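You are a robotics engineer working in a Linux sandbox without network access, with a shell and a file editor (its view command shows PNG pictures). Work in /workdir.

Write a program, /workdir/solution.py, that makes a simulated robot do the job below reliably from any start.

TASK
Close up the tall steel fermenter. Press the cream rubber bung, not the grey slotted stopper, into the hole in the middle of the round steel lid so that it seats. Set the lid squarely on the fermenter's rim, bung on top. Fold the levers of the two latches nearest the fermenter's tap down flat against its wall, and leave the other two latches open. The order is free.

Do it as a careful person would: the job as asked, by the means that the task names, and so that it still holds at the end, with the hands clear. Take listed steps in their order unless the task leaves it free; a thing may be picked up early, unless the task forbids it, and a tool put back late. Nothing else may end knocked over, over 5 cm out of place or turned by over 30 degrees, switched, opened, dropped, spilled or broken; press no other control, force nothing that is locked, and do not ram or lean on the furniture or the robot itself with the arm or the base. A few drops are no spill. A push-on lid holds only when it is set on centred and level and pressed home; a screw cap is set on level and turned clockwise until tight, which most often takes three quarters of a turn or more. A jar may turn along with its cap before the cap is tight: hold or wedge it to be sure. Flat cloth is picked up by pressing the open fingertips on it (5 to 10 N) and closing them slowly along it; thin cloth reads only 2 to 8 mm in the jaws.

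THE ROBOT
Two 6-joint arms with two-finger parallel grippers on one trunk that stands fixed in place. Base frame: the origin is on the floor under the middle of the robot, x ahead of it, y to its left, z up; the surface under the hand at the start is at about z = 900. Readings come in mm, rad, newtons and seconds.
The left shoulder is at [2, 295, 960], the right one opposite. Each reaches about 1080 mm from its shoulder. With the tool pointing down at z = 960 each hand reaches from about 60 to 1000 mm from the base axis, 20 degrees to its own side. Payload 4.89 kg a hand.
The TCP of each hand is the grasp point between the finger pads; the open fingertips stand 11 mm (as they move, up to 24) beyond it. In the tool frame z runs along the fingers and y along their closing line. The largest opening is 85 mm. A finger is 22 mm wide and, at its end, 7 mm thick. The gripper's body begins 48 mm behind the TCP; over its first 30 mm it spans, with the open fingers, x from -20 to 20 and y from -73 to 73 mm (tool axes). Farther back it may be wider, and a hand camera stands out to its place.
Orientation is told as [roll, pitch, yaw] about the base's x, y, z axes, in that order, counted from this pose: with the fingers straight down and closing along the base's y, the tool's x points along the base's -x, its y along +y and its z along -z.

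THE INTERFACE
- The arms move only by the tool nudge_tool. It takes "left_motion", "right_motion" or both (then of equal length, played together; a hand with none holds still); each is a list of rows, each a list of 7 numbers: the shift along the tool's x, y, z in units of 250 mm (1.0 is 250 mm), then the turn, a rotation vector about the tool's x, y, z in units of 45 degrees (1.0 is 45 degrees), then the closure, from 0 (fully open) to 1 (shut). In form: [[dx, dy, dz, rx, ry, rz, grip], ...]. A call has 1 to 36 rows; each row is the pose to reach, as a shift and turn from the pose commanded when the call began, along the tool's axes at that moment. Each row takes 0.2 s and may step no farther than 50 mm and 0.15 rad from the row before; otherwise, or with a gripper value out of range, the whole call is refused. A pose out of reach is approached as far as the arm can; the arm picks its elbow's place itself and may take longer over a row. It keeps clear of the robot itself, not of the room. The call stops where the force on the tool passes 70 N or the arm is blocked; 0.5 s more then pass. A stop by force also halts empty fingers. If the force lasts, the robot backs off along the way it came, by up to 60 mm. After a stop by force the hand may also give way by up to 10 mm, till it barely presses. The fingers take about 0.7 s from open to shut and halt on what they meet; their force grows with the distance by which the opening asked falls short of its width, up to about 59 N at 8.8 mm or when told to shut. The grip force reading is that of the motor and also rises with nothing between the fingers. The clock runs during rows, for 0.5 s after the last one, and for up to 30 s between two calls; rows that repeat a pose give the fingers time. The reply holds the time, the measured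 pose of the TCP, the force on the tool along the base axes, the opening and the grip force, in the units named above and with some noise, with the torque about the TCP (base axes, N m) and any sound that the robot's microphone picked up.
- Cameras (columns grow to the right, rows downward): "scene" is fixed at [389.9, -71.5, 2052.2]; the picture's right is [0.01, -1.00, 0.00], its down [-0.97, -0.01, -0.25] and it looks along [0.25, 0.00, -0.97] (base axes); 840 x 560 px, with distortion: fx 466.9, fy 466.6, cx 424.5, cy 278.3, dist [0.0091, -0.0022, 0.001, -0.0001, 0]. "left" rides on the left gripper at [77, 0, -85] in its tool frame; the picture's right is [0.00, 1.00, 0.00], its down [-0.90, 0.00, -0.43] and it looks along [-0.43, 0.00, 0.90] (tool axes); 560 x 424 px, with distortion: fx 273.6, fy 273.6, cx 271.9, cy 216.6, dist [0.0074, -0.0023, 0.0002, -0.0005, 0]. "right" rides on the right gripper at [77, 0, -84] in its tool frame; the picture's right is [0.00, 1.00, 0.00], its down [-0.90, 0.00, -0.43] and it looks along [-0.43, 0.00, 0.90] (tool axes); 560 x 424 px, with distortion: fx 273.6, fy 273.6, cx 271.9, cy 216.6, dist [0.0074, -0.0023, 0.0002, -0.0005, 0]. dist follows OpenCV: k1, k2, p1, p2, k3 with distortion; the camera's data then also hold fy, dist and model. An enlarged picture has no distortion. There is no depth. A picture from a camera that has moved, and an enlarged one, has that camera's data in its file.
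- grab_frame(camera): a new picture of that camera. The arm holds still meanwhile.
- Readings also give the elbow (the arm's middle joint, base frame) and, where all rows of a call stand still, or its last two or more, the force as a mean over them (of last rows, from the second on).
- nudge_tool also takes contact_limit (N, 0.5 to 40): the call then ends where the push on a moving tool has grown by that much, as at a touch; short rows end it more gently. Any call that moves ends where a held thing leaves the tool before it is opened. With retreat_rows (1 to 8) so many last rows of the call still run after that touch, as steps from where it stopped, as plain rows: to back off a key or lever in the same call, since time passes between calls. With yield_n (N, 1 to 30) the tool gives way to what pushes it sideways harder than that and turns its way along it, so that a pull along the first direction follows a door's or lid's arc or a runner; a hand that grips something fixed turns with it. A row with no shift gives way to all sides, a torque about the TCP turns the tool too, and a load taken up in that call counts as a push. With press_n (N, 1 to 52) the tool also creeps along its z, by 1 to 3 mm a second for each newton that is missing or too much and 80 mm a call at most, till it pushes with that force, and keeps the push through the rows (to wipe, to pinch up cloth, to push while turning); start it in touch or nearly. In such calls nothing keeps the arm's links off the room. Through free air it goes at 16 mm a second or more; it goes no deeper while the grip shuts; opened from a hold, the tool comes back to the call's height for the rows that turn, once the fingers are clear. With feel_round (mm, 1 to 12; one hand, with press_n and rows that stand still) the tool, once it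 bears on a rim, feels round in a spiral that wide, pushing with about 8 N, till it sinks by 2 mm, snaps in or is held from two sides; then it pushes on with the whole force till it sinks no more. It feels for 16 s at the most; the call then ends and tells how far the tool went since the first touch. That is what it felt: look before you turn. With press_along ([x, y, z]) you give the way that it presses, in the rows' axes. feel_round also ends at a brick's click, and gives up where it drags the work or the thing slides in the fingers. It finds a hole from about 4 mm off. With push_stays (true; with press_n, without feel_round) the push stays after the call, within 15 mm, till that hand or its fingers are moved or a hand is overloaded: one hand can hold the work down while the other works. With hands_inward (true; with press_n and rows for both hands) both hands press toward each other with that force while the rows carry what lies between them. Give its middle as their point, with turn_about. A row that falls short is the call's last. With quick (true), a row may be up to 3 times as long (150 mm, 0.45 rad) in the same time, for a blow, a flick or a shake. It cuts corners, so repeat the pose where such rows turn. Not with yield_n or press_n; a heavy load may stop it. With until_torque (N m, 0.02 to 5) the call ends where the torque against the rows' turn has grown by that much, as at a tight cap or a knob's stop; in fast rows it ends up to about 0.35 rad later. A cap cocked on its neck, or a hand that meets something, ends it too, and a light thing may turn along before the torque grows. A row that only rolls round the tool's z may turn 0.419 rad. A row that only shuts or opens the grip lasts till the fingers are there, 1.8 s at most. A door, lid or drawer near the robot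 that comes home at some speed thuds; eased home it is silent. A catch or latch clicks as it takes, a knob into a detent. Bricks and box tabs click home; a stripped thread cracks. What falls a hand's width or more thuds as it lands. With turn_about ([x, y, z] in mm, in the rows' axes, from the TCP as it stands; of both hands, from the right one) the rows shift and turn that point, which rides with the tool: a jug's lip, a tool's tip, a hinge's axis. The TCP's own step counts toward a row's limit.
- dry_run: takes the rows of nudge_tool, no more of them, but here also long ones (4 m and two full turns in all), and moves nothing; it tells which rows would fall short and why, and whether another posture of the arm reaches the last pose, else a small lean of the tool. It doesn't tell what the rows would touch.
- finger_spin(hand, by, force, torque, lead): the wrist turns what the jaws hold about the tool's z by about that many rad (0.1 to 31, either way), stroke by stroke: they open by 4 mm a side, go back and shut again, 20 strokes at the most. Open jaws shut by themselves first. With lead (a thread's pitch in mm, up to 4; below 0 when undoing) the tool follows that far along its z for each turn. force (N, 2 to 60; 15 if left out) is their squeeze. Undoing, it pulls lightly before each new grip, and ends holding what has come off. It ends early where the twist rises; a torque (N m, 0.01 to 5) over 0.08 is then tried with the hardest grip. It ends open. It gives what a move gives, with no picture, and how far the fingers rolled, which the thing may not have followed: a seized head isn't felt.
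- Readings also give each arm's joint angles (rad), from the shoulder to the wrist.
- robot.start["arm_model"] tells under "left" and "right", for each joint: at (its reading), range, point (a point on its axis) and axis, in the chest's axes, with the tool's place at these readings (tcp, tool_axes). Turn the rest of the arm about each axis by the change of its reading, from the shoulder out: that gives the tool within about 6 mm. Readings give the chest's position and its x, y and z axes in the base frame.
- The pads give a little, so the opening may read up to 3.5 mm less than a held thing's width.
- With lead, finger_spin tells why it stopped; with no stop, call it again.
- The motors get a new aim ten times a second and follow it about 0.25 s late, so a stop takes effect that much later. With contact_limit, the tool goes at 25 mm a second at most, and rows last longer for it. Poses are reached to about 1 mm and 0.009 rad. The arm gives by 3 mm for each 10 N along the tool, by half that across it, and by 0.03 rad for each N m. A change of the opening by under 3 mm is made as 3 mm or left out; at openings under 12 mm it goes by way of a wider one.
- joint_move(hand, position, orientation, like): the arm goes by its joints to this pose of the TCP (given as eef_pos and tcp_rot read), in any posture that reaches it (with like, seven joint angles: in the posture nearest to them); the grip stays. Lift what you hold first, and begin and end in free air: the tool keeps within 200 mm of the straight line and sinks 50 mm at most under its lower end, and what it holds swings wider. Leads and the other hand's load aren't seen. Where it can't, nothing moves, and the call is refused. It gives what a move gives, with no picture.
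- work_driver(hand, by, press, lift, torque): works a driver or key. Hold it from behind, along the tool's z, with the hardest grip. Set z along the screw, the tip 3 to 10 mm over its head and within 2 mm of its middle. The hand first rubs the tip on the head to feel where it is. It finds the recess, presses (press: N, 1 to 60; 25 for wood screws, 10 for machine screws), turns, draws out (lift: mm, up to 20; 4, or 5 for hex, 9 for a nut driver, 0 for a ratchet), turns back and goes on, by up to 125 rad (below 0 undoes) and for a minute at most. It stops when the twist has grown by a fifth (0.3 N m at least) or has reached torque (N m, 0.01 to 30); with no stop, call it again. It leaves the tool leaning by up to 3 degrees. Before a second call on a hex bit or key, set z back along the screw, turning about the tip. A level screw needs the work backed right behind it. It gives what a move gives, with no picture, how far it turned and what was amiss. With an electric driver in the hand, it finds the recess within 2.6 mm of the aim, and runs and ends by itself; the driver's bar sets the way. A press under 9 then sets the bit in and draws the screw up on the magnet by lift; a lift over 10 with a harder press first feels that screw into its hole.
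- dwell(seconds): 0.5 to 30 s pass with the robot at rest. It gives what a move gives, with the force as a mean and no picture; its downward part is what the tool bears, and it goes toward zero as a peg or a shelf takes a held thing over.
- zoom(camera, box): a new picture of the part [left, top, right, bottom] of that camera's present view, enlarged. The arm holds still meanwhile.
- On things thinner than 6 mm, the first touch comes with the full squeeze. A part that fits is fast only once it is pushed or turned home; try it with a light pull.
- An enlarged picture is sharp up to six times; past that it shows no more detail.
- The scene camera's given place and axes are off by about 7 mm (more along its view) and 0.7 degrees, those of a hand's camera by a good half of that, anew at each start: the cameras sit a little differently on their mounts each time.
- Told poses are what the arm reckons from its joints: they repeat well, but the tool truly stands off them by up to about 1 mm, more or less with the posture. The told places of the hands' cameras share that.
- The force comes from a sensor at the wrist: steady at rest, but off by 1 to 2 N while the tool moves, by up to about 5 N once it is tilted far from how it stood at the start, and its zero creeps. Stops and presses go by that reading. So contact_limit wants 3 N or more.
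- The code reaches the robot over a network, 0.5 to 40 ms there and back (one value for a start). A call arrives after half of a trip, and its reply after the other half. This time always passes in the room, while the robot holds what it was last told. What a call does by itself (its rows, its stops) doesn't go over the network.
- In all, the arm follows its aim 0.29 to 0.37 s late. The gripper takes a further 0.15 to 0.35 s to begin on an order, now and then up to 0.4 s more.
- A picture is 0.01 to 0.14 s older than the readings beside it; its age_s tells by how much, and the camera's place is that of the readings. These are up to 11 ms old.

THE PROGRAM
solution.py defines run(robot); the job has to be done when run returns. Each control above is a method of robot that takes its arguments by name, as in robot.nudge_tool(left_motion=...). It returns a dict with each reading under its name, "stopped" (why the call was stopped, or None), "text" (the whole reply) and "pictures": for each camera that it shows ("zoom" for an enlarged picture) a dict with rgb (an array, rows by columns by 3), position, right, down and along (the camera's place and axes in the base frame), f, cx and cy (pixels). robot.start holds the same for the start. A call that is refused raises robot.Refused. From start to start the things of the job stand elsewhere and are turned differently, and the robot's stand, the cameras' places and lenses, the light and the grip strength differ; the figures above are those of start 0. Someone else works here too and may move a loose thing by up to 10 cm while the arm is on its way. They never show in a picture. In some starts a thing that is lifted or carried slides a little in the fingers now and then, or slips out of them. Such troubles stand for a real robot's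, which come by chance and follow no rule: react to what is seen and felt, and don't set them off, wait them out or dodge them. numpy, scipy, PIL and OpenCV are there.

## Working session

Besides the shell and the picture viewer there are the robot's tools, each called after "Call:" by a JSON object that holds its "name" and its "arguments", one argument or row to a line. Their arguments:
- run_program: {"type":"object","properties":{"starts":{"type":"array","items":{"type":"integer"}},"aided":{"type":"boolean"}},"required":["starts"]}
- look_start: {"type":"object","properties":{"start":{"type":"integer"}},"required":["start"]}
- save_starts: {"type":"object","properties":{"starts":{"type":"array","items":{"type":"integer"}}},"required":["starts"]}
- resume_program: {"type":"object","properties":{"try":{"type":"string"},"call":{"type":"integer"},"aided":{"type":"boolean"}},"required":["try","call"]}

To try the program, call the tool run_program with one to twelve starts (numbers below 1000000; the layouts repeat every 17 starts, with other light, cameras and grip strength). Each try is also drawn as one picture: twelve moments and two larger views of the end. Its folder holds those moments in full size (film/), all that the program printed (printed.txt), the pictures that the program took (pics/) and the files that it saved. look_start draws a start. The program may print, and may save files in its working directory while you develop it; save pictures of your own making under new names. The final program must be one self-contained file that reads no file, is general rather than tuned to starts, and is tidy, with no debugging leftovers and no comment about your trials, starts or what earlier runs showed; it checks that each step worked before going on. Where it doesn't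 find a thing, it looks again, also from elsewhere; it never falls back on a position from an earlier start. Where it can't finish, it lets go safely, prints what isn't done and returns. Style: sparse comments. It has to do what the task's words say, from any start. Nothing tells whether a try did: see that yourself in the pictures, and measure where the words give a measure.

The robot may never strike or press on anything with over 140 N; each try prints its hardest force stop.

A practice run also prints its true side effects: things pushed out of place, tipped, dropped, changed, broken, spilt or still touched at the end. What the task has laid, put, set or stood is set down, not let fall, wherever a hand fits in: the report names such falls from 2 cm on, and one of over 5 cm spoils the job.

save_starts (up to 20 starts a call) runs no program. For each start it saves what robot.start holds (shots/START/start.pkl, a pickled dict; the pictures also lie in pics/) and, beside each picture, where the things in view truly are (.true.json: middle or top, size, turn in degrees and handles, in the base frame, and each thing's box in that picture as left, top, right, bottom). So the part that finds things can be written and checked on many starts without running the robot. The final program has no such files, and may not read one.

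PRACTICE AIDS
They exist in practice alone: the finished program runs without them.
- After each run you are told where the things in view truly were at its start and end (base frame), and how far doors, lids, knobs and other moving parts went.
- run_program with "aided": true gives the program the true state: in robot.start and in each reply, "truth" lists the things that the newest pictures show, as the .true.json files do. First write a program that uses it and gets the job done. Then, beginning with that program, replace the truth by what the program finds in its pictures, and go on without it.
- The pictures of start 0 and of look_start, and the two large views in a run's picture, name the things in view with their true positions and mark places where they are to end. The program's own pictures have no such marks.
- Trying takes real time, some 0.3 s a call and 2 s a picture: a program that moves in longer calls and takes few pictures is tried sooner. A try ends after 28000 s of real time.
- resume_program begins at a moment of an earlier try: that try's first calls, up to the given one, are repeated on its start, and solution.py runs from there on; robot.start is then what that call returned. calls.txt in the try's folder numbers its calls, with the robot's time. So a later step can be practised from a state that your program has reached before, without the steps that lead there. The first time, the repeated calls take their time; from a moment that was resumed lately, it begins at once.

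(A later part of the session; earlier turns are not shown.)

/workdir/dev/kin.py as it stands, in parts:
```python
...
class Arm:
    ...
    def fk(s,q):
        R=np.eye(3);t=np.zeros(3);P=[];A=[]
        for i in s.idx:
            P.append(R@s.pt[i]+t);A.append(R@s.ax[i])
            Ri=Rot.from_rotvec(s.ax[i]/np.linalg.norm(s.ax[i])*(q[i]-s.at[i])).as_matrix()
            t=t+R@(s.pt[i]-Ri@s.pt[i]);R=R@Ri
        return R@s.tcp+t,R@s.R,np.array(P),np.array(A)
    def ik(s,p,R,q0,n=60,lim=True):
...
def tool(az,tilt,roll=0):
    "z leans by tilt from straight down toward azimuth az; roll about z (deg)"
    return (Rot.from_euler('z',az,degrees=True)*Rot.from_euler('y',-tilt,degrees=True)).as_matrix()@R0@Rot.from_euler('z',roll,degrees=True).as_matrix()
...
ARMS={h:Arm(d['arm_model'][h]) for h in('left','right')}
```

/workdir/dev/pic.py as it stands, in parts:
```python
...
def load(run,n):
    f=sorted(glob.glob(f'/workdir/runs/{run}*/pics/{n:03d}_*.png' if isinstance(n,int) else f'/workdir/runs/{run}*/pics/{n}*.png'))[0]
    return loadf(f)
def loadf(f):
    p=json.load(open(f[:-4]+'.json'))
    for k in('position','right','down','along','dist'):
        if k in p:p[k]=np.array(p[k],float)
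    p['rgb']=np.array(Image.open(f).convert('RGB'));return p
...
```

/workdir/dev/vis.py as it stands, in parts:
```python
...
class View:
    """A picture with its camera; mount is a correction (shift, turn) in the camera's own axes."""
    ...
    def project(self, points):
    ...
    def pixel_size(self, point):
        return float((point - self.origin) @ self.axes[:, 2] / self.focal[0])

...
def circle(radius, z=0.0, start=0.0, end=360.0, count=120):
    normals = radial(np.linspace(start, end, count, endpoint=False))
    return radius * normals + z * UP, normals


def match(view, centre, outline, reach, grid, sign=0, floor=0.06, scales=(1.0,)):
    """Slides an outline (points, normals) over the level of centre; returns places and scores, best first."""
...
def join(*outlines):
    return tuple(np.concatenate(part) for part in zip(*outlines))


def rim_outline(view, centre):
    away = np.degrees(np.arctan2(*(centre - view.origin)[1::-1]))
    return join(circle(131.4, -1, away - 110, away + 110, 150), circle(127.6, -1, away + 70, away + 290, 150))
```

View /workdir/v/a.png

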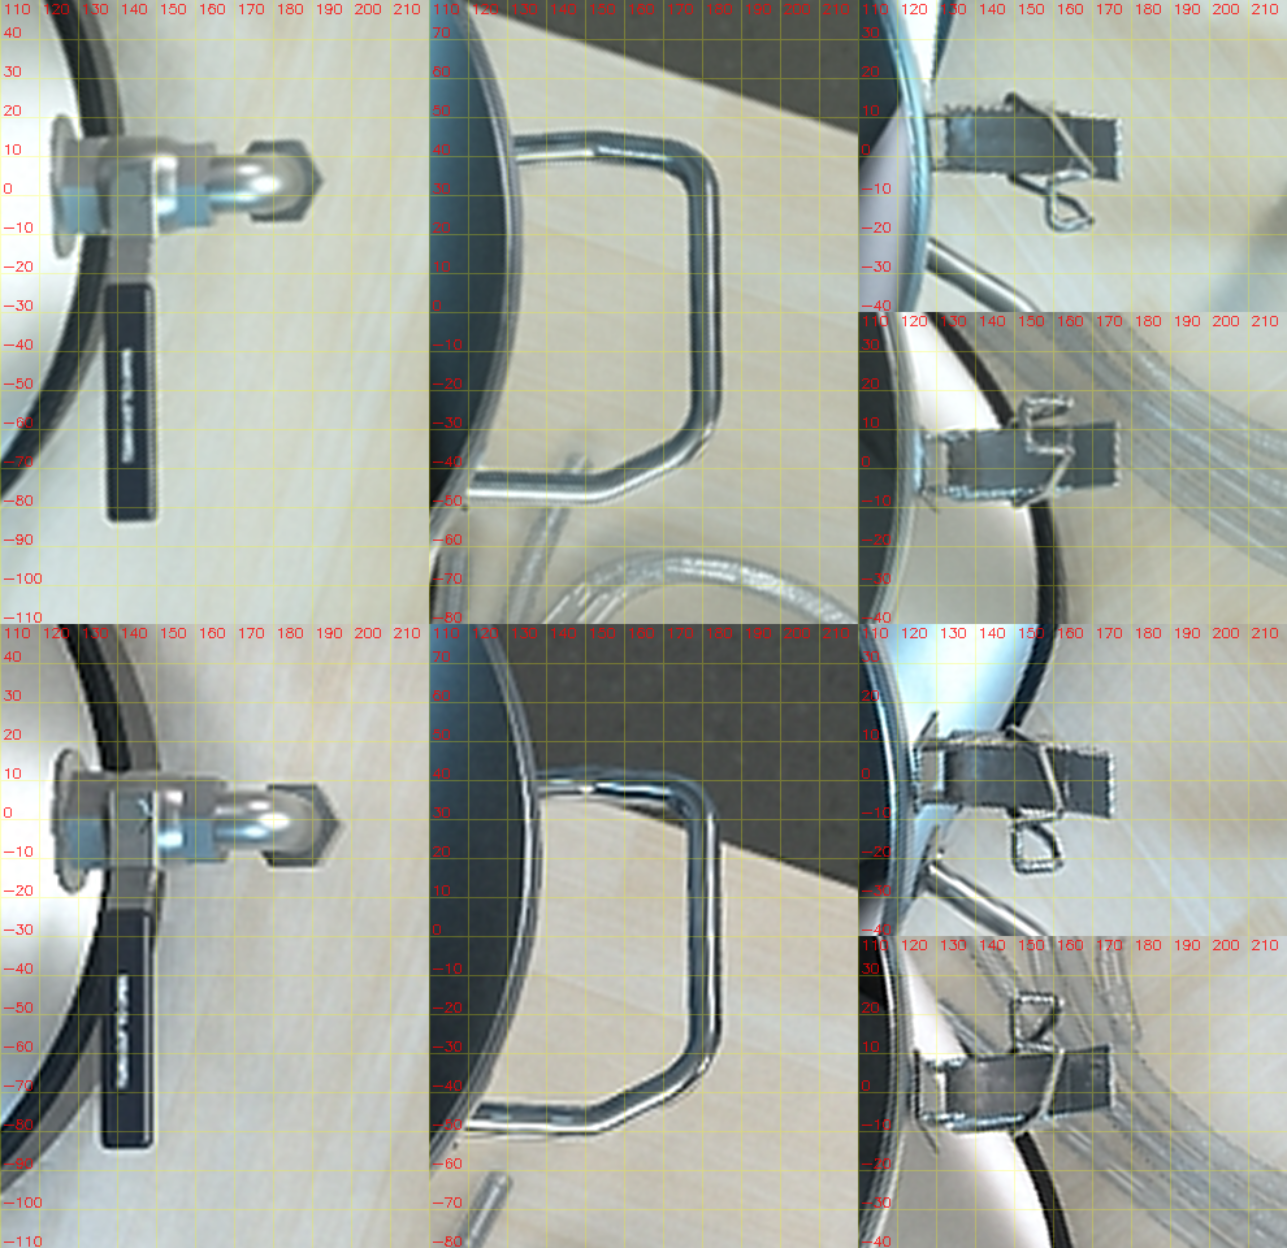

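```bash
cd /workdir/dev; cat > t2.py <<'EOF'
from vis import *
from pic import loadf,plane,save,glob
import json,time,pickle
np.set_printoptions(precision=2,suppress=True)
T=json.load(open('T.json'))
def bung_outline(): return join(circle(17.8,count=32))
for s in range(17):
    d=pickle.load(open(f'/workdir/shots/{s}/start.pkl','rb'));v=View(d['pictures']['scene']);t=time.time()
    F,L,B=(np.array(T[str(s)][k]) for k in'FLB')
    c=np.array([700,0,1217.])
    r=match(v,c,circle(129,count=72),600,3,scales=(.98,1.01))
    c[2]=905
    l=match(v,c,circle(134,count=72),600,3,scales=(.985,1.01))
    c[2]=931
    h=match(v,c,circle(17,count=24),600,2,sign=1,floor=.15)
    c[2]=925
    b=match(v,c,circle(4.5,count=12),600,1.2,sign=1,floor=.15)
    b2=[(x[0],x[1],match(v,x[0],bung_outline(),2,1,floor=.03)[0][1]) for x in b]
    b2.sort(key=lambda x:-x[1]*x[2])
    f=lambda r,X:f'{(r[0][0]-X)[:2]} {r[0][1]:.2f}/{r[1][1]:.2f}'
    print(s,'rim',f(r,F),'lid',f(l,L),'hole',f(h,L),'bung',f(b2,B),f'{b2[0][2]:.2f}/{b2[1][2]:.2f}',round(time.time()-t,1))
EOF
timeout 500 python3 t2.py
cat > t3.py <<'EOF'
from vis import *
from pic import loadf,plane,save,glob
import json,time,pickle
np.set_printoptions(precision=2,suppress=True)
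T=json.load(open('T.json'))
for s in (0,13,6,9):
    fs=sorted(glob.glob(f'/workdir/runs/008_start{s}/pics/*.png'))[3:]
    F,L,B=(np.array(T[str(s)][k],float) for k in'FLB')
    obs=[]
    for i in (5,7,9,11,13):
        p=loadf(fs[i]);v=View(p)
        r=match(v,B,circle(4.2,count=48),25,.5,sign=1)
        r2=match(v,r[0][0],circle(4.2,count=64),1.5,.1,sign=1,scales=np.arange(.9,1.11,.025))
        o=match(v,r[0][0],circle(17.6,count=64),1.5,.2,scales=np.arange(.94,1.06,.01),floor=.02)
        print(s,i,r2[0][0]-B,round(r[0][1],2),round(r[1][1],2),round(r2[0][2],3),'outer',o[0][0]-B,round(o[0][1],2),round(o[0][2],3))
        obs.append((p,v.project(r2[0][0])))
    def res(x):
        out=[]
        for p,uv in obs:
            v=View(dict(p,rgb=np.zeros((1,1,3))),x[:6]);out+=list((v.project(x[6:])-uv)*v.pixel_size(x[6:])/.3)
        return np.r_[out,x[:3]/4,x[3:6]/.008]
    o=least_squares(res,np.r_[np.zeros(6),B],x_scale=[1,1,1,.002,.002,.002,1,1,1])
    print('  mount',o.x[:3],np.degrees(o.x[3:6]),'B',o.x[6:]-B,'res',o.fun[:10]*.3,'sd',np.sqrt(np.diag(np.linalg.inv(o.jac.T@o.jac)))*[1,1,1,57,57,57,1,1,1])
    v=View(loadf(fs[15]),o.x[:6]);r=match(v,L,circle(17,count=64),10,.25,sign=1,scales=np.arange(.9,1.11,.01));print('  hole',r[0][0]-L,r[0][1:])
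    v=View(loadf(fs[16]),o.x[:6]);r=match(v,F,rim_outline(v,F),25,.5,scales=np.arange(.96,1.021,.005));print('  rim',r[0][0]-F,r[0][1:])
EOF
timeout 300 python3 t3.py
```

```text
0 rim [-2.2 -2.6] 0.86/0.53 lid [407.7  -14.52] 0.81/0.60 hole [-13.55  -0.02] 0.92/0.62 bung [-11.67   3.05] 0.93/0.76 0.96/0.67 0.9
1 rim [ 6.45 16.85] 0.86/0.51 lid [420.04  95.18] 0.82/0.62 hole [ 320.35 -443.53] 0.65/0.62 bung [-3.02 15.  ] 0.93/0.85 0.95/0.66 0.7
2 rim [ 4.67 21.37] 0.84/0.47 lid [432.42 104.71] 0.83/0.58 hole [-1.75 22.46] 0.92/0.62 bung [-1.13 25.93] 0.86/0.87 0.92/0.68 0.9
3 rim [10.1   9.27] 0.81/0.51 lid [428.27 145.73] 0.80/0.59 hole [4.93 3.56] 0.90/0.65 bung [3.42 6.73] 0.87/0.79 0.95/0.69 0.8
4 rim [11.21 16.9 ] 0.82/0.50 lid [466.23  34.1 ] 0.75/0.65 hole [ 9.97 12.88] 0.89/0.68 bung [ 9.48 12.54] 0.81/0.77 0.84/0.64 0.7
5 rim [-7.1  -3.21] 0.82/0.47 lid [429.53  -0.12] 0.78/0.64 hole [ 262.72 -495.63] 0.59/0.58 bung [-9.08 -8.98] 0.81/0.75 0.94/0.74 0.8
6 rim [1.53 8.18] 0.83/0.52 lid [425.66  89.03] 0.75/0.61 hole [-3.6   6.63] 0.90/0.62 bung [-2.66  7.98] 0.86/0.82 0.91/0.63 0.7
7 rim [-2.35  0.1 ] 0.85/0.53 lid [434.45  49.81] 0.79/0.58 hole [-3.98 -8.48] 0.95/0.65 bung [-6.93 -8.06] 0.89/0.82 0.95/0.66 0.6
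8 rim [ 7.38 -7.5 ] 0.89/0.53 lid [431.5   91.11] 0.84/0.58 hole [  7.76 -13.13] 0.93/0.62 bung [  7.22 -14.22] 0.91/0.59 0.94/0.66 1.2
9 rim [-8.94  4.2 ] 0.87/0.54 lid [408.6   84.23] 0.79/0.67 hole [-9.5   2.59] 0.93/0.63 bung [-10.7    2.16] 0.92/0.87 0.93/0.66 0.7
10 rim [ 6.22 21.56] 0.88/0.53 lid [415.78 113.94] 0.85/0.67 hole [-5.7  18.61] 0.93/0.67 bung [-7.17 24.87] 0.91/0.91 0.94/0.67 1.0
11 rim [18.16 -3.9 ] 0.85/0.52 lid [448.07  35.66] 0.81/0.64 hole [20.03 -4.32] 0.92/0.65 bung [21.52 -6.01] 0.92/0.78 0.96/0.66 0.7
12 rim [-10.96   5.02] 0.86/0.52 lid [418.8   79.23] 0.81/0.60 hole [-20.34  -3.24] 0.93/0.64 bung [-22.55  -0.02] 0.90/0.80 0.95/0.69 0.8
13 rim [ 6.84 12.73] 0.87/0.55 lid [434.34 111.49] 0.84/0.69 hole [12.66  5.24] 0.92/0.52 bung [7.85 3.79] 0.85/0.68 0.85/0.57 1.1
14 rim [-2.05  6.49] 0.85/0.49 lid [424.35  27.7 ] 0.78/0.66 hole [3.68 1.04] 0.91/0.63 bung [ 2.  -0.9] 0.86/0.84 0.94/0.65 0.7
15 rim [23.46 -1.86] 0.85/0.50 lid [462.19 116.08] 0.83/0.61 hole [ 21.15 -10.04] 0.93/0.57 bung [19.83 -7.98] 0.91/0.87 0.96/0.73 1.0
16 rim [14.79 14.54] 0.79/0.48 lid [460.83  24.74] 0.77/0.65 hole [12.13 11.16] 0.89/0.60 bung [ -23.19 -438.52] 0.73/0.78 0.77/0.71 0.6
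0 5 [-2.5 -3.5  0. ] 0.97 0.33 0.975 outer [-3.12 -3.52  0.  ] 0.98 1.0
0 7 [-2.29  1.2   0.  ] 0.98 0.38 0.975 outer [-2.6   1.53  0.  ] 0.96 1.01
0 9 [-0.26 -3.94  0.  ] 0.96 0.34 0.975 outer [-0.82 -4.27  0.  ] 0.95 1.0
0 11 [-4.85  0.06  0.  ] 0.91 0.35 0.95 outer [-5.87  0.62  0.  ] 0.66 1.0
0 13 [-2.2  -2.43  0.  ] 0.99 0.34 0.975 outer [-2.52 -2.57  0.  ] 0.97 1.01
  mount [1.13 2.34 0.27] [-0.06  0.26  0.01] B [ 0.46 -0.62  0.15] res [ 0.04 -0.01 -0.03 -0.07  0.11 -0.06  0.1   0.06 -0.21  0.09] sd [0.45 0.52 3.99 0.1  0.1  0.46 0.24 0.27 0.57]
  hole [-0.39 -0.74  0.  ] (0.9663662314414978, np.float64(0.9700000000000001))
  rim [ 2.07 -2.35  0.  ] (0.8012495040893555, np.float64(0.985))
13 5 [4.38 0.17 0.  ] 0.95 0.36 0.95 outer [3.82 0.1  0.  ] 0.96 0.98
13 7 [ 0.63 -4.51  0.  ] 0.97 0.36 0.925 outer [ 0.26 -4.15  0.  ] 0.95 0.96
13 9 [3.27 2.6  0.  ] 0.95 0.31 0.95 outer [2.8  2.25 0.  ] 0.94 0.96
13 11 [ 5.7  -4.54  0.  ] 0.87 0.28 0.95 outer [ 4.54 -3.79  0.  ] 0.63 1.0
13 13 [ 3.53 -0.61  0.  ] 0.97 0.37 0.925 outer [ 3.2  -0.72  0.  ] 0.97 0.95
  mount [ 1.22 -3.82 -0.12] [ 0.14 -0.22  0.  ] B [-0.6  -0.11 -0.58] res [-0.04 -0.   -0.15 -0.05 -0.05 -0.2   0.19  0.11  0.06  0.12] sd [0.45 0.55 3.99 0.1  0.1  0.46 0.25 0.27 0.58]
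  hole [-1.7  -0.11  0.  ] (0.968487024307251, np.float64(0.91))
  rim [-10.98   6.99   0.  ] (0.6104422211647034, np.float64(0.96))
6 5 [-3.46  2.28  0.  ] 0.95 0.34 0.95 outer [-4.07  2.13  0.  ] 0.97 0.98
6 7 [0.03 3.77 0.  ] 0.97 0.39 0.95 outer [-0.32  3.99  0.  ] 0.96 0.97
6 9 [-2.31 -1.51  0.  ] 0.96 0.3 0.95 outer [-2.82 -1.83  0.  ] 0.94 0.97
6 11 [-4.41  3.73  0.  ] 0.88 0.29 0.925 outer [-5.46  4.32  0.  ] 0.63 0.96
6 13 [-2.71  1.15  0.  ] 0.98 0.35 0.95 outer [-2.96  1.05  0.  ] 0.97 0.98
  mount [0.73 2.72 0.12] [-0.16 -0.4   0.01] B [0.63 0.34 0.27] res [-0.05  0.   -0.03 -0.05  0.12 -0.03  0.12  0.03 -0.16  0.06] sd [0.45 0.52 4.   0.1  0.1  0.46 0.24 0.27 0.57]
  hole [-0.19  0.26  0.  ] (0.9770447015762329, np.float64(0.93))
  rim [-0.13  0.88  0.  ] (0.7772080898284912, np.float64(0.97))
9 5 [ 2.75 -1.69  0.  ] 0.96 0.35 0.975 outer [ 2.13 -1.78  0.  ] 0.97 1.0
9 7 [ 0.61 -3.04  0.  ] 0.97 0.35 0.975 outer [ 0.21 -2.76  0.  ] 0.96 1.0
9 9 [2.82 0.19 0.  ] 0.96 0.3 0.975 outer [ 2.33 -0.21  0.  ] 0.95 1.0
9 11 [ 3.77 -3.    0.  ] 0.89 0.3 1.0 outer [ 2.65 -2.29  0.  ] 0.65 1.03
9 13 [ 2.37 -1.42  0.  ] 0.99 0.36 0.975 outer [ 2.09 -1.5   0.  ] 0.97 1.0
  mount [ 0.4  -1.81  0.07] [ 0.01  0.1  -0.02] B [ 0.61 -0.61  0.18] res [ 0.01  0.    0.11 -0.14  0.06 -0.06 -0.24  0.09  0.05  0.1 ] sd [0.45 0.54 3.99 0.1  0.1  0.46 0.24 0.27 0.58]
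  hole [ 0.15 -1.16  0.  ] (0.9605816006660461, np.float64(0.9600000000000001))
  rim [1.18 0.65 0.  ] (0.750916600227356, np.float64(0.975))
```

```bash
cd /workdir/dev; cat > t4.py <<'EOF'
from kin import *
import json
np.set_printoptions(precision=2,suppress=True,linewidth=150)
from scipy.optimize import approx_fprime
C=np.array([77.,0,-85]);A=np.array([[0,1,0],[-.903,0,-.43],[-.43,0,.903]]).T
def obs(x,R,t):
    p=-R@np.array(t);ax=R@A;o=p+R@C+ax@x[:3];ax=ax@Rot.from_rotvec(x[3:6]).as_matrix()
    c=(x[6:]-o)@ax;return c[:2]/c[2]*np.linalg.norm(np.array(t)-C)
P=[(0,0,(0,0,280)),(-55,0,(0,0,140)),(-20,0,(30,95,140)),(20,0,(30,-95,140)),(55,0,(0,0,140)),(0,40,(90,0,140))]
J=np.vstack([approx_fprime(np.zeros(9),lambda x:obs(x,tool(a,t),v),1e-6)/.3 for a,t,v in P]+[np.diag([.25]*3+[125]*3+[0]*3)])
S=np.linalg.inv(J.T@J);print(np.sqrt(np.diag(S))*[1,1,1,57,57,57,1,1,1])
T=json.load(open('T.json'))
base={'left':np.array([60,420]),'right':np.array([60,-420])}
def bearing(h,p):d=p[:2]-base[h];return np.degrees(np.arctan2(d[1],d[0]))
def chk(h,p,R):
    a=ARMS[h];q0=a.at.copy();q0[1]=.2;q0[3]=1.7;q0[4]=2
    q,e=a.ik(p,R,q0,lim=False);return np.degrees(q),e,a.fk(q)[2]
for h,sg in(('left',-1),('right',1)):
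  for name,poses in(('cal',P),('tilt0',[(0,50,(6,0,24))]),('tilt20',[(20*sg,50,(6,0,24))]),('tilt30',[(30*sg,50,(6,0,24))])):
    Q=[];bad=0;W=[]
    for x in(330,420,500,600):
      for y in(-260,-150,-50,40,140):
        L=np.array([x,y,931.])
        for a,t,v in poses:
            R=tool(bearing(h,L)+a,t);q,e,pts=chk(h,L-R@np.array(v),R)
            if e>1e-3:bad+=1;print('  bad',h,x,y,a,t,v)
            else:Q.append(q);W.append(pts[3])
    print(h,name,bad,np.min(Q,0).round(),np.max(Q,0).round(),'wrist1 min',np.min(W,0).round())
for F in sorted({tuple(t['F']) for t in T.values()}):
    F=np.array(F);h='left' if F[1]>0 else 'right'
    print(F,h,round(bearing(h,F)),[(t,d,chk(h,F+[0,0,98]-tool(bearing(h,F)+d,t)@np.array([6,0,24]),tool(bearing(h,F)+d,t))[0][3].round()) for t in(45,50) for d in(0,)])
EOF
python3 t4.py
```

```text
[0.61 0.64 0.43 0.12 0.12 0.1  0.24 0.23 0.46]
  bad left 420 -260 0 0 (0, 0, 280)
  bad left 500 -260 0 0 (0, 0, 280)
  bad left 600 -260 0 0 (0, 0, 280)
  bad left 600 -260 -55 0 (0, 0, 140)
  bad left 600 -260 -20 0 (30, 95, 140)
  bad left 600 -260 20 0 (30, -95, 140)
  bad left 600 -260 55 0 (0, 0, 140)
  bad left 600 -150 0 0 (0, 0, 280)
left cal 8 [  5. -47.   0.  29.  66.  66. -75.] [ 66.  48.   0. 140. 154.  90.  45.] wrist1 min [ 139. -155. 1218.]
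left tilt0 0 [  1. -30.   0.  87. 177.  57. -33.] [ 54.  42.   0. 167. 200.  81.  -7.] wrist1 min [ 117.   36. 1031.]
left tilt20 0 [-12. -38.   0.  85. 137.  41. -72.] [ 47.  42.   0. 161. 185.  63. -26.] wrist1 min [ 128.   75. 1038.]
left tilt30 0 [-13. -34.   0.  82. 123.  40. -89.] [ 45.  43.   0. 156. 174.  55. -37.] wrist1 min [ 156.   86. 1045.]
  bad right 600 140 0 0 (0, 0, 280)
right cal 1 [-47. -75.   0.  36.  70.  51. -80.] [ 61.  41.   0. 141. 154.  90.  45.] wrist1 min [  18. -470. 1218.]
  bad right 330 -260 0 50 (6, 0, 24)
right tilt0 1 [-20. -35.   0. 104. 171.  56. -35.] [ 46.  33.   0. 167. 200.  80.  -9.] wrist1 min [ 105. -441. 1031.]
right tilt20 0 [ -67.  -77.    0.  103.   46.   41. -129.] [ 38.  33.   0. 161. 185.  61. -28.] wrist1 min [  52. -482. 1039.]
right tilt30 0 [ -56.  -61.    0.  100.   64.   40. -128.] [ 35.  33.   0. 156. 174.  53. -39.] wrist1 min [  77. -500. 1047.]
[ 817.  -63. 1217.] right 25 [(45, 0, np.float64(50.0)), (50, 0, np.float64(57.0))]
[ 867.  -63. 1217.] right 24 [(45, 0, np.float64(36.0)), (50, 0, np.float64(45.0))]
[ 867.  -13. 1217.] right 27 [(45, 0, np.float64(27.0)), (50, 0, np.float64(37.0))]
[ 867.   37. 1217.] left -25 [(45, 0, np.float64(31.0)), (50, 0, np.float64(41.0))]
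[ 917.  -63. 1217.] right 23 [(45, 0, np.float64(7.0)), (50, 0, np.float64(27.0))]
[ 917.  -13. 1217.] right 25 [(45, 0, np.float64(-6.0)), (50, 0, np.float64(14.0))]
[ 917.   37. 1217.] left -24 [(45, 0, np.float64(-1.0)), (50, 0, np.float64(22.0))]
```

```bash
cd /workdir; ls; ls dev runs shots; cat dev/base.py; cat dev/vis.py
```

```text
dev
pics
runs
shots
solution.py
start0
v
dev:
T.json
base.py
e1.py
e2.py
e3.py
e4.py
e5.py
e6.py
e7.py
kin.py
mont.py
pic.py
t1.py
t2.py
t3.py
t4.py
vis.py

runs:
002_start0
003_start0
004_start0
005_start0
006_start0
007_start0
008_start0
008_start13
008_start6
008_start9

shots:
0
1
10
11
12
13
14
15
16
2
3
4
5
6
7
8
9
import numpy as np, cv2, pickle
from scipy.spatial.transform import Rotation as Rot
np.set_printoptions(precision=1,suppress=True)
R0=np.diag([-1.,1,-1])
CAM=np.array([77.,0,-85])
def tool(az,tilt,roll=0):
    return (Rot.from_euler('z',az,degrees=True)*Rot.from_euler('y',-tilt,degrees=True)).as_matrix()@R0@Rot.from_euler('z',roll,degrees=True).as_matrix()
class Bot:
    def __init__(s,robot):
        s.r=robot;s.last=robot.start
        s.grip={h:(0. if robot.start[h+'_width']>80 else 1.) for h in('left','right')}
    def pose(s,h):
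        return np.array(s.last[h+'_eef_pos'],float),Rot.from_euler('xyz',s.last[h+'_tcp_rot']).as_matrix()@R0
    def force(s,h): return np.array(s.last[h+'_wrist_force'],float)
    def show(s,h,tag=''):
        L=s.last
        print(tag,h,'t',L['time'],'p',L[h+'_eef_pos'],'rot',np.degrees(L[h+'_tcp_rot']),'F',L[h+'_wrist_force'],'T',L[h+'_torque'],'w',L[h+'_width'],'g',L[h+'_grip_force'],'q',np.degrees(L[h+'_joint angles']),'stop',L['stopped'])
    def rows(s,h,poses,grip=None):
        p0,Ra=s.pose(h)
        g=s.grip[h] if grip is None else grip
        return [[*map(float,Ra.T@(p-p0)/250),*map(float,Rot.from_matrix(Ra.T@R).as_rotvec()/(np.pi/4)),float(g)] for p,R in poses]
    def line(s,h,p,R,n):
        p0,Ra=s.pose(h);rv=Rot.from_matrix(Ra.T@R).as_rotvec()
        return [(p0+(p-p0)*k/n,Ra@Rot.from_rotvec(rv*k/n).as_matrix()) for k in range(1,n+1)]
    def count(s,h,p,R,step,turn):
        p0,Ra=s.pose(h)
        return max(1,int(np.ceil(max(np.linalg.norm(p-p0)/step,Rot.from_matrix(Ra.T@R).magnitude()/turn))))
    def move(s,h,p,R=None,grip=None,step=40,turn=.12,hold=0,**kw):
        p=np.array(p,float)
        if R is None:R=s.pose(h)[1]
        if grip is not None:s.grip[h]=grip
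        while True:
            n=s.count(h,p,R,step,turn)
            P=s.line(h,p,R,n)+[(p,R)]*hold
            s.last=s.r.nudge_tool(**{h+'_motion':s.rows(h,P[:36])},**kw)
            if n<=36 or s.last['stopped']:return s.last
    def both(s,L,Rr,step=40,turn=.12,hold=0,**kw):
        n=max(s.count('left',*L,step,turn),s.count('right',*Rr,step,turn))
        s.last=s.r.nudge_tool(left_motion=s.rows('left',s.line('left',*L,n)+[L]*hold),right_motion=s.rows('right',s.line('right',*Rr,n)+[Rr]*hold),**kw)
        return s.last
    def path(s,h,poses,**kw):
        s.last=s.r.nudge_tool(**{h+'_motion':s.rows(h,poses)},**kw);return s.last
    def jaws(s,h,g):
        s.grip[h]=g
        s.last=s.r.nudge_tool(**{h+'_motion':[[0,0,0,0,0,0,float(g)]]*3});return s.last
    def dwell(s,t=.5):
        s.last=s.r.dwell(seconds=t);return s.last
    def grab(s,c):
        return s.r.grab_frame(camera=c)['pictures'][c]
    def zoom(s,c,box):
        return s.r.zoom(camera=c,box=[int(b) for b in box])['pictures']['zoom']
    def zoom_at(s,c,pic,P,k):
        u,v=project(pic,P);H,W=pic['rgb'].shape[:2];w,h=W/k/2,H/k/2
        u=np.clip(u,w,W-w);v=np.clip(v,h,H-h)
        return s.zoom(c,[u-w,v-h,u+w,v+h])
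def project(pic,P):
    d=np.asarray(P,float)-pic['position']
    z=d@pic['along']
    return np.stack([pic['cx']+pic['f']*(d@pic['right'])/z,pic['cy']+pic.get('fy',pic['f'])*(d@pic['down'])/z],-1)
def G(w): return float(np.clip(1-w/85,0,1))
def truth(b,*names):
    T=b.r.grab_frame(camera='scene').get('truth',[])
    for t in T:
        if any(t['name'].endswith(n) for n in names):print('   truth',t['name'],t.get('centre',t.get('top')),'tilt',t.get('tilt'),'yaw',t.get('yaw'),t.get('foot_top_z'),t.get('now'))
def extra(b):
    t=[l for l in b.last['text'].split('\n') if not l.startswith(('left_','right_','time','chest','left joints','right joints','truth'))]
    if t:print('   TEXT',t)
import numpy as np, cv2
from scipy.spatial.transform import Rotation as Rot
from scipy.optimize import least_squares, minimize
UP = np.array([0.0, 0.0, 1.0])

def radial(deg):
    a = np.radians(deg)
    return np.stack([np.cos(a), np.sin(a), np.zeros_like(a)], -1)

class View:
    """A picture with its camera; mount is a correction (shift, turn) in the camera's own axes."""

    def __init__(self, pic, mount=np.zeros(6)):
        self.pic = pic
        self.rgb = np.asarray(pic["rgb"], np.float32)
        axes = np.array([pic["right"], pic["down"], pic["along"]], float).T
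        self.origin = np.asarray(pic["position"], float) + axes @ mount[:3]
        self.axes = axes @ Rot.from_rotvec(mount[3:]).as_matrix()
        self.focal = np.array([pic["f"], pic.get("fy") or pic["f"]])
        self.middle = np.array([pic["cx"], pic["cy"]])
        self.dist = np.zeros(5) if pic.get("dist") is None else np.asarray(pic["dist"], float)

    def project(self, points):
        c = (np.asarray(points, float) - self.origin) @ self.axes
        depth = np.maximum(c[..., 2], 1e-3)
        x, y = np.clip(c[..., 0] / depth, -2, 2), np.clip(c[..., 1] / depth, -2, 2)
        k1, k2, p1, p2, k3 = self.dist
        r2 = x * x + y * y
        gain = 1 + r2 * (k1 + r2 * (k2 + r2 * k3))
        bent = np.stack([x * gain + 2 * p1 * x * y + p2 * (r2 + 2 * x * x),
                         y * gain + 2 * p2 * x * y + p1 * (r2 + 2 * y * y)], -1)
        return bent * self.focal + self.middle

    def sample(self, points, image=None):
        uv = self.project(points).astype(np.float32)
        return cv2.remap(self.rgb if image is None else image, uv[..., 0], uv[..., 1], cv2.INTER_LINEAR,
                         borderMode=cv2.BORDER_REPLICATE)

    def holds(self, points, margin=2):
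        uv = self.project(points)
        return np.all((uv > margin) & (uv < np.array(self.rgb.shape[1::-1]) - 1 - margin), -1)

    def pixel_size(self, point):
        return float((point - self.origin) @ self.axes[:, 2] / self.focal[0])

    def on_level(self, point, z):
        """Where the line of sight through point meets the height z."""
        ray = point - self.origin
        return self.origin + ray * (z - self.origin[2]) / ray[..., 2:]


def edge_strength(along, across, floor):
    """0 to 1: how clearly the brightness changes along an edge's normal rather than across it."""
    return along / np.sqrt(along ** 2 + 2 * across ** 2 + floor ** 2)


def circle(radius, z=0.0, start=0.0, end=360.0, count=120):
    normals = radial(np.linspace(start, end, count, endpoint=False))
    return radius * normals + z * UP, normals


def match(view, centre, outline, reach, grid, sign=0, floor=0.06, scales=(1.0,)):
    """Slides an outline (points, normals) over the level of centre; returns places and scores, best first."""
    centre = np.asarray(centre, float)
    points, normals = outline
    flat = view.on_level(centre + points, centre[2])[:, :2] - centre[:2]
    span = int(np.ceil(reach / grid))
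    half = span + int(np.abs(flat).max() * max(scales) / grid) + 4
    steps = np.arange(-half, half + 1) * grid
    plane = centre + np.stack(np.broadcast_arrays(steps[:, None], steps[None, :], 0.0), -1)
    pixel = view.pixel_size(centre)
    light = np.log(view.rgb.mean(-1) + 25)
    light = cv2.GaussianBlur(light, (0, 0), max(0.7, 0.8 * grid / pixel))
    top = view.sample(plane, light)
    seen = view.holds(plane) * max(pixel, grid) / grid
    gx, gy = (np.float32(g * seen) for g in np.gradient(top))
    best, sizes = None, None
    for scale in scales:
        score = np.zeros((2 * span + 1,) * 2, np.float32)
        for (i, j), (nx, ny, _) in zip(np.rint(flat * scale / grid).astype(int) + half - span, normals):
            window = np.s_[i:i + 2 * span + 1, j:j + 2 * span + 1]
            a, b = gx[window], gy[window]
            s = edge_strength(a * float(nx) + b * float(ny), a * float(ny) - b * float(nx), floor)
            score += sign * s if sign else np.abs(s)
        if best is None or score.max() > best.max():
            best, size = score, scale
    best /= len(points)
    padded = np.pad(best, 1, mode="edge")
    peaks = np.argwhere(best >= cv2.dilate(best, np.ones((7, 7))))
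    found = []
    for i, j in sorted(peaks, key=lambda p: -best[tuple(p)])[:12]:
        shift = []
        for low, mid, high in (padded[i:i + 3, j + 1], padded[i + 1, j:j + 3]):
            shift.append(0.5 * (high - low) / max(2 * mid - low - high, 1e-6))
        place = centre + grid * np.array([i - span + shift[0], j - span + shift[1], 0])
        found.append((place, float(best[i, j]), size))
    return found


def join(*outlines):
    return tuple(np.concatenate(part) for part in zip(*outlines))


def rim_outline(view, centre):
    away = np.degrees(np.arctan2(*(centre - view.origin)[1::-1]))
    return join(circle(131.4, -1, away - 110, away + 110, 150), circle(127.6, -1, away + 70, away + 290, 150))
```

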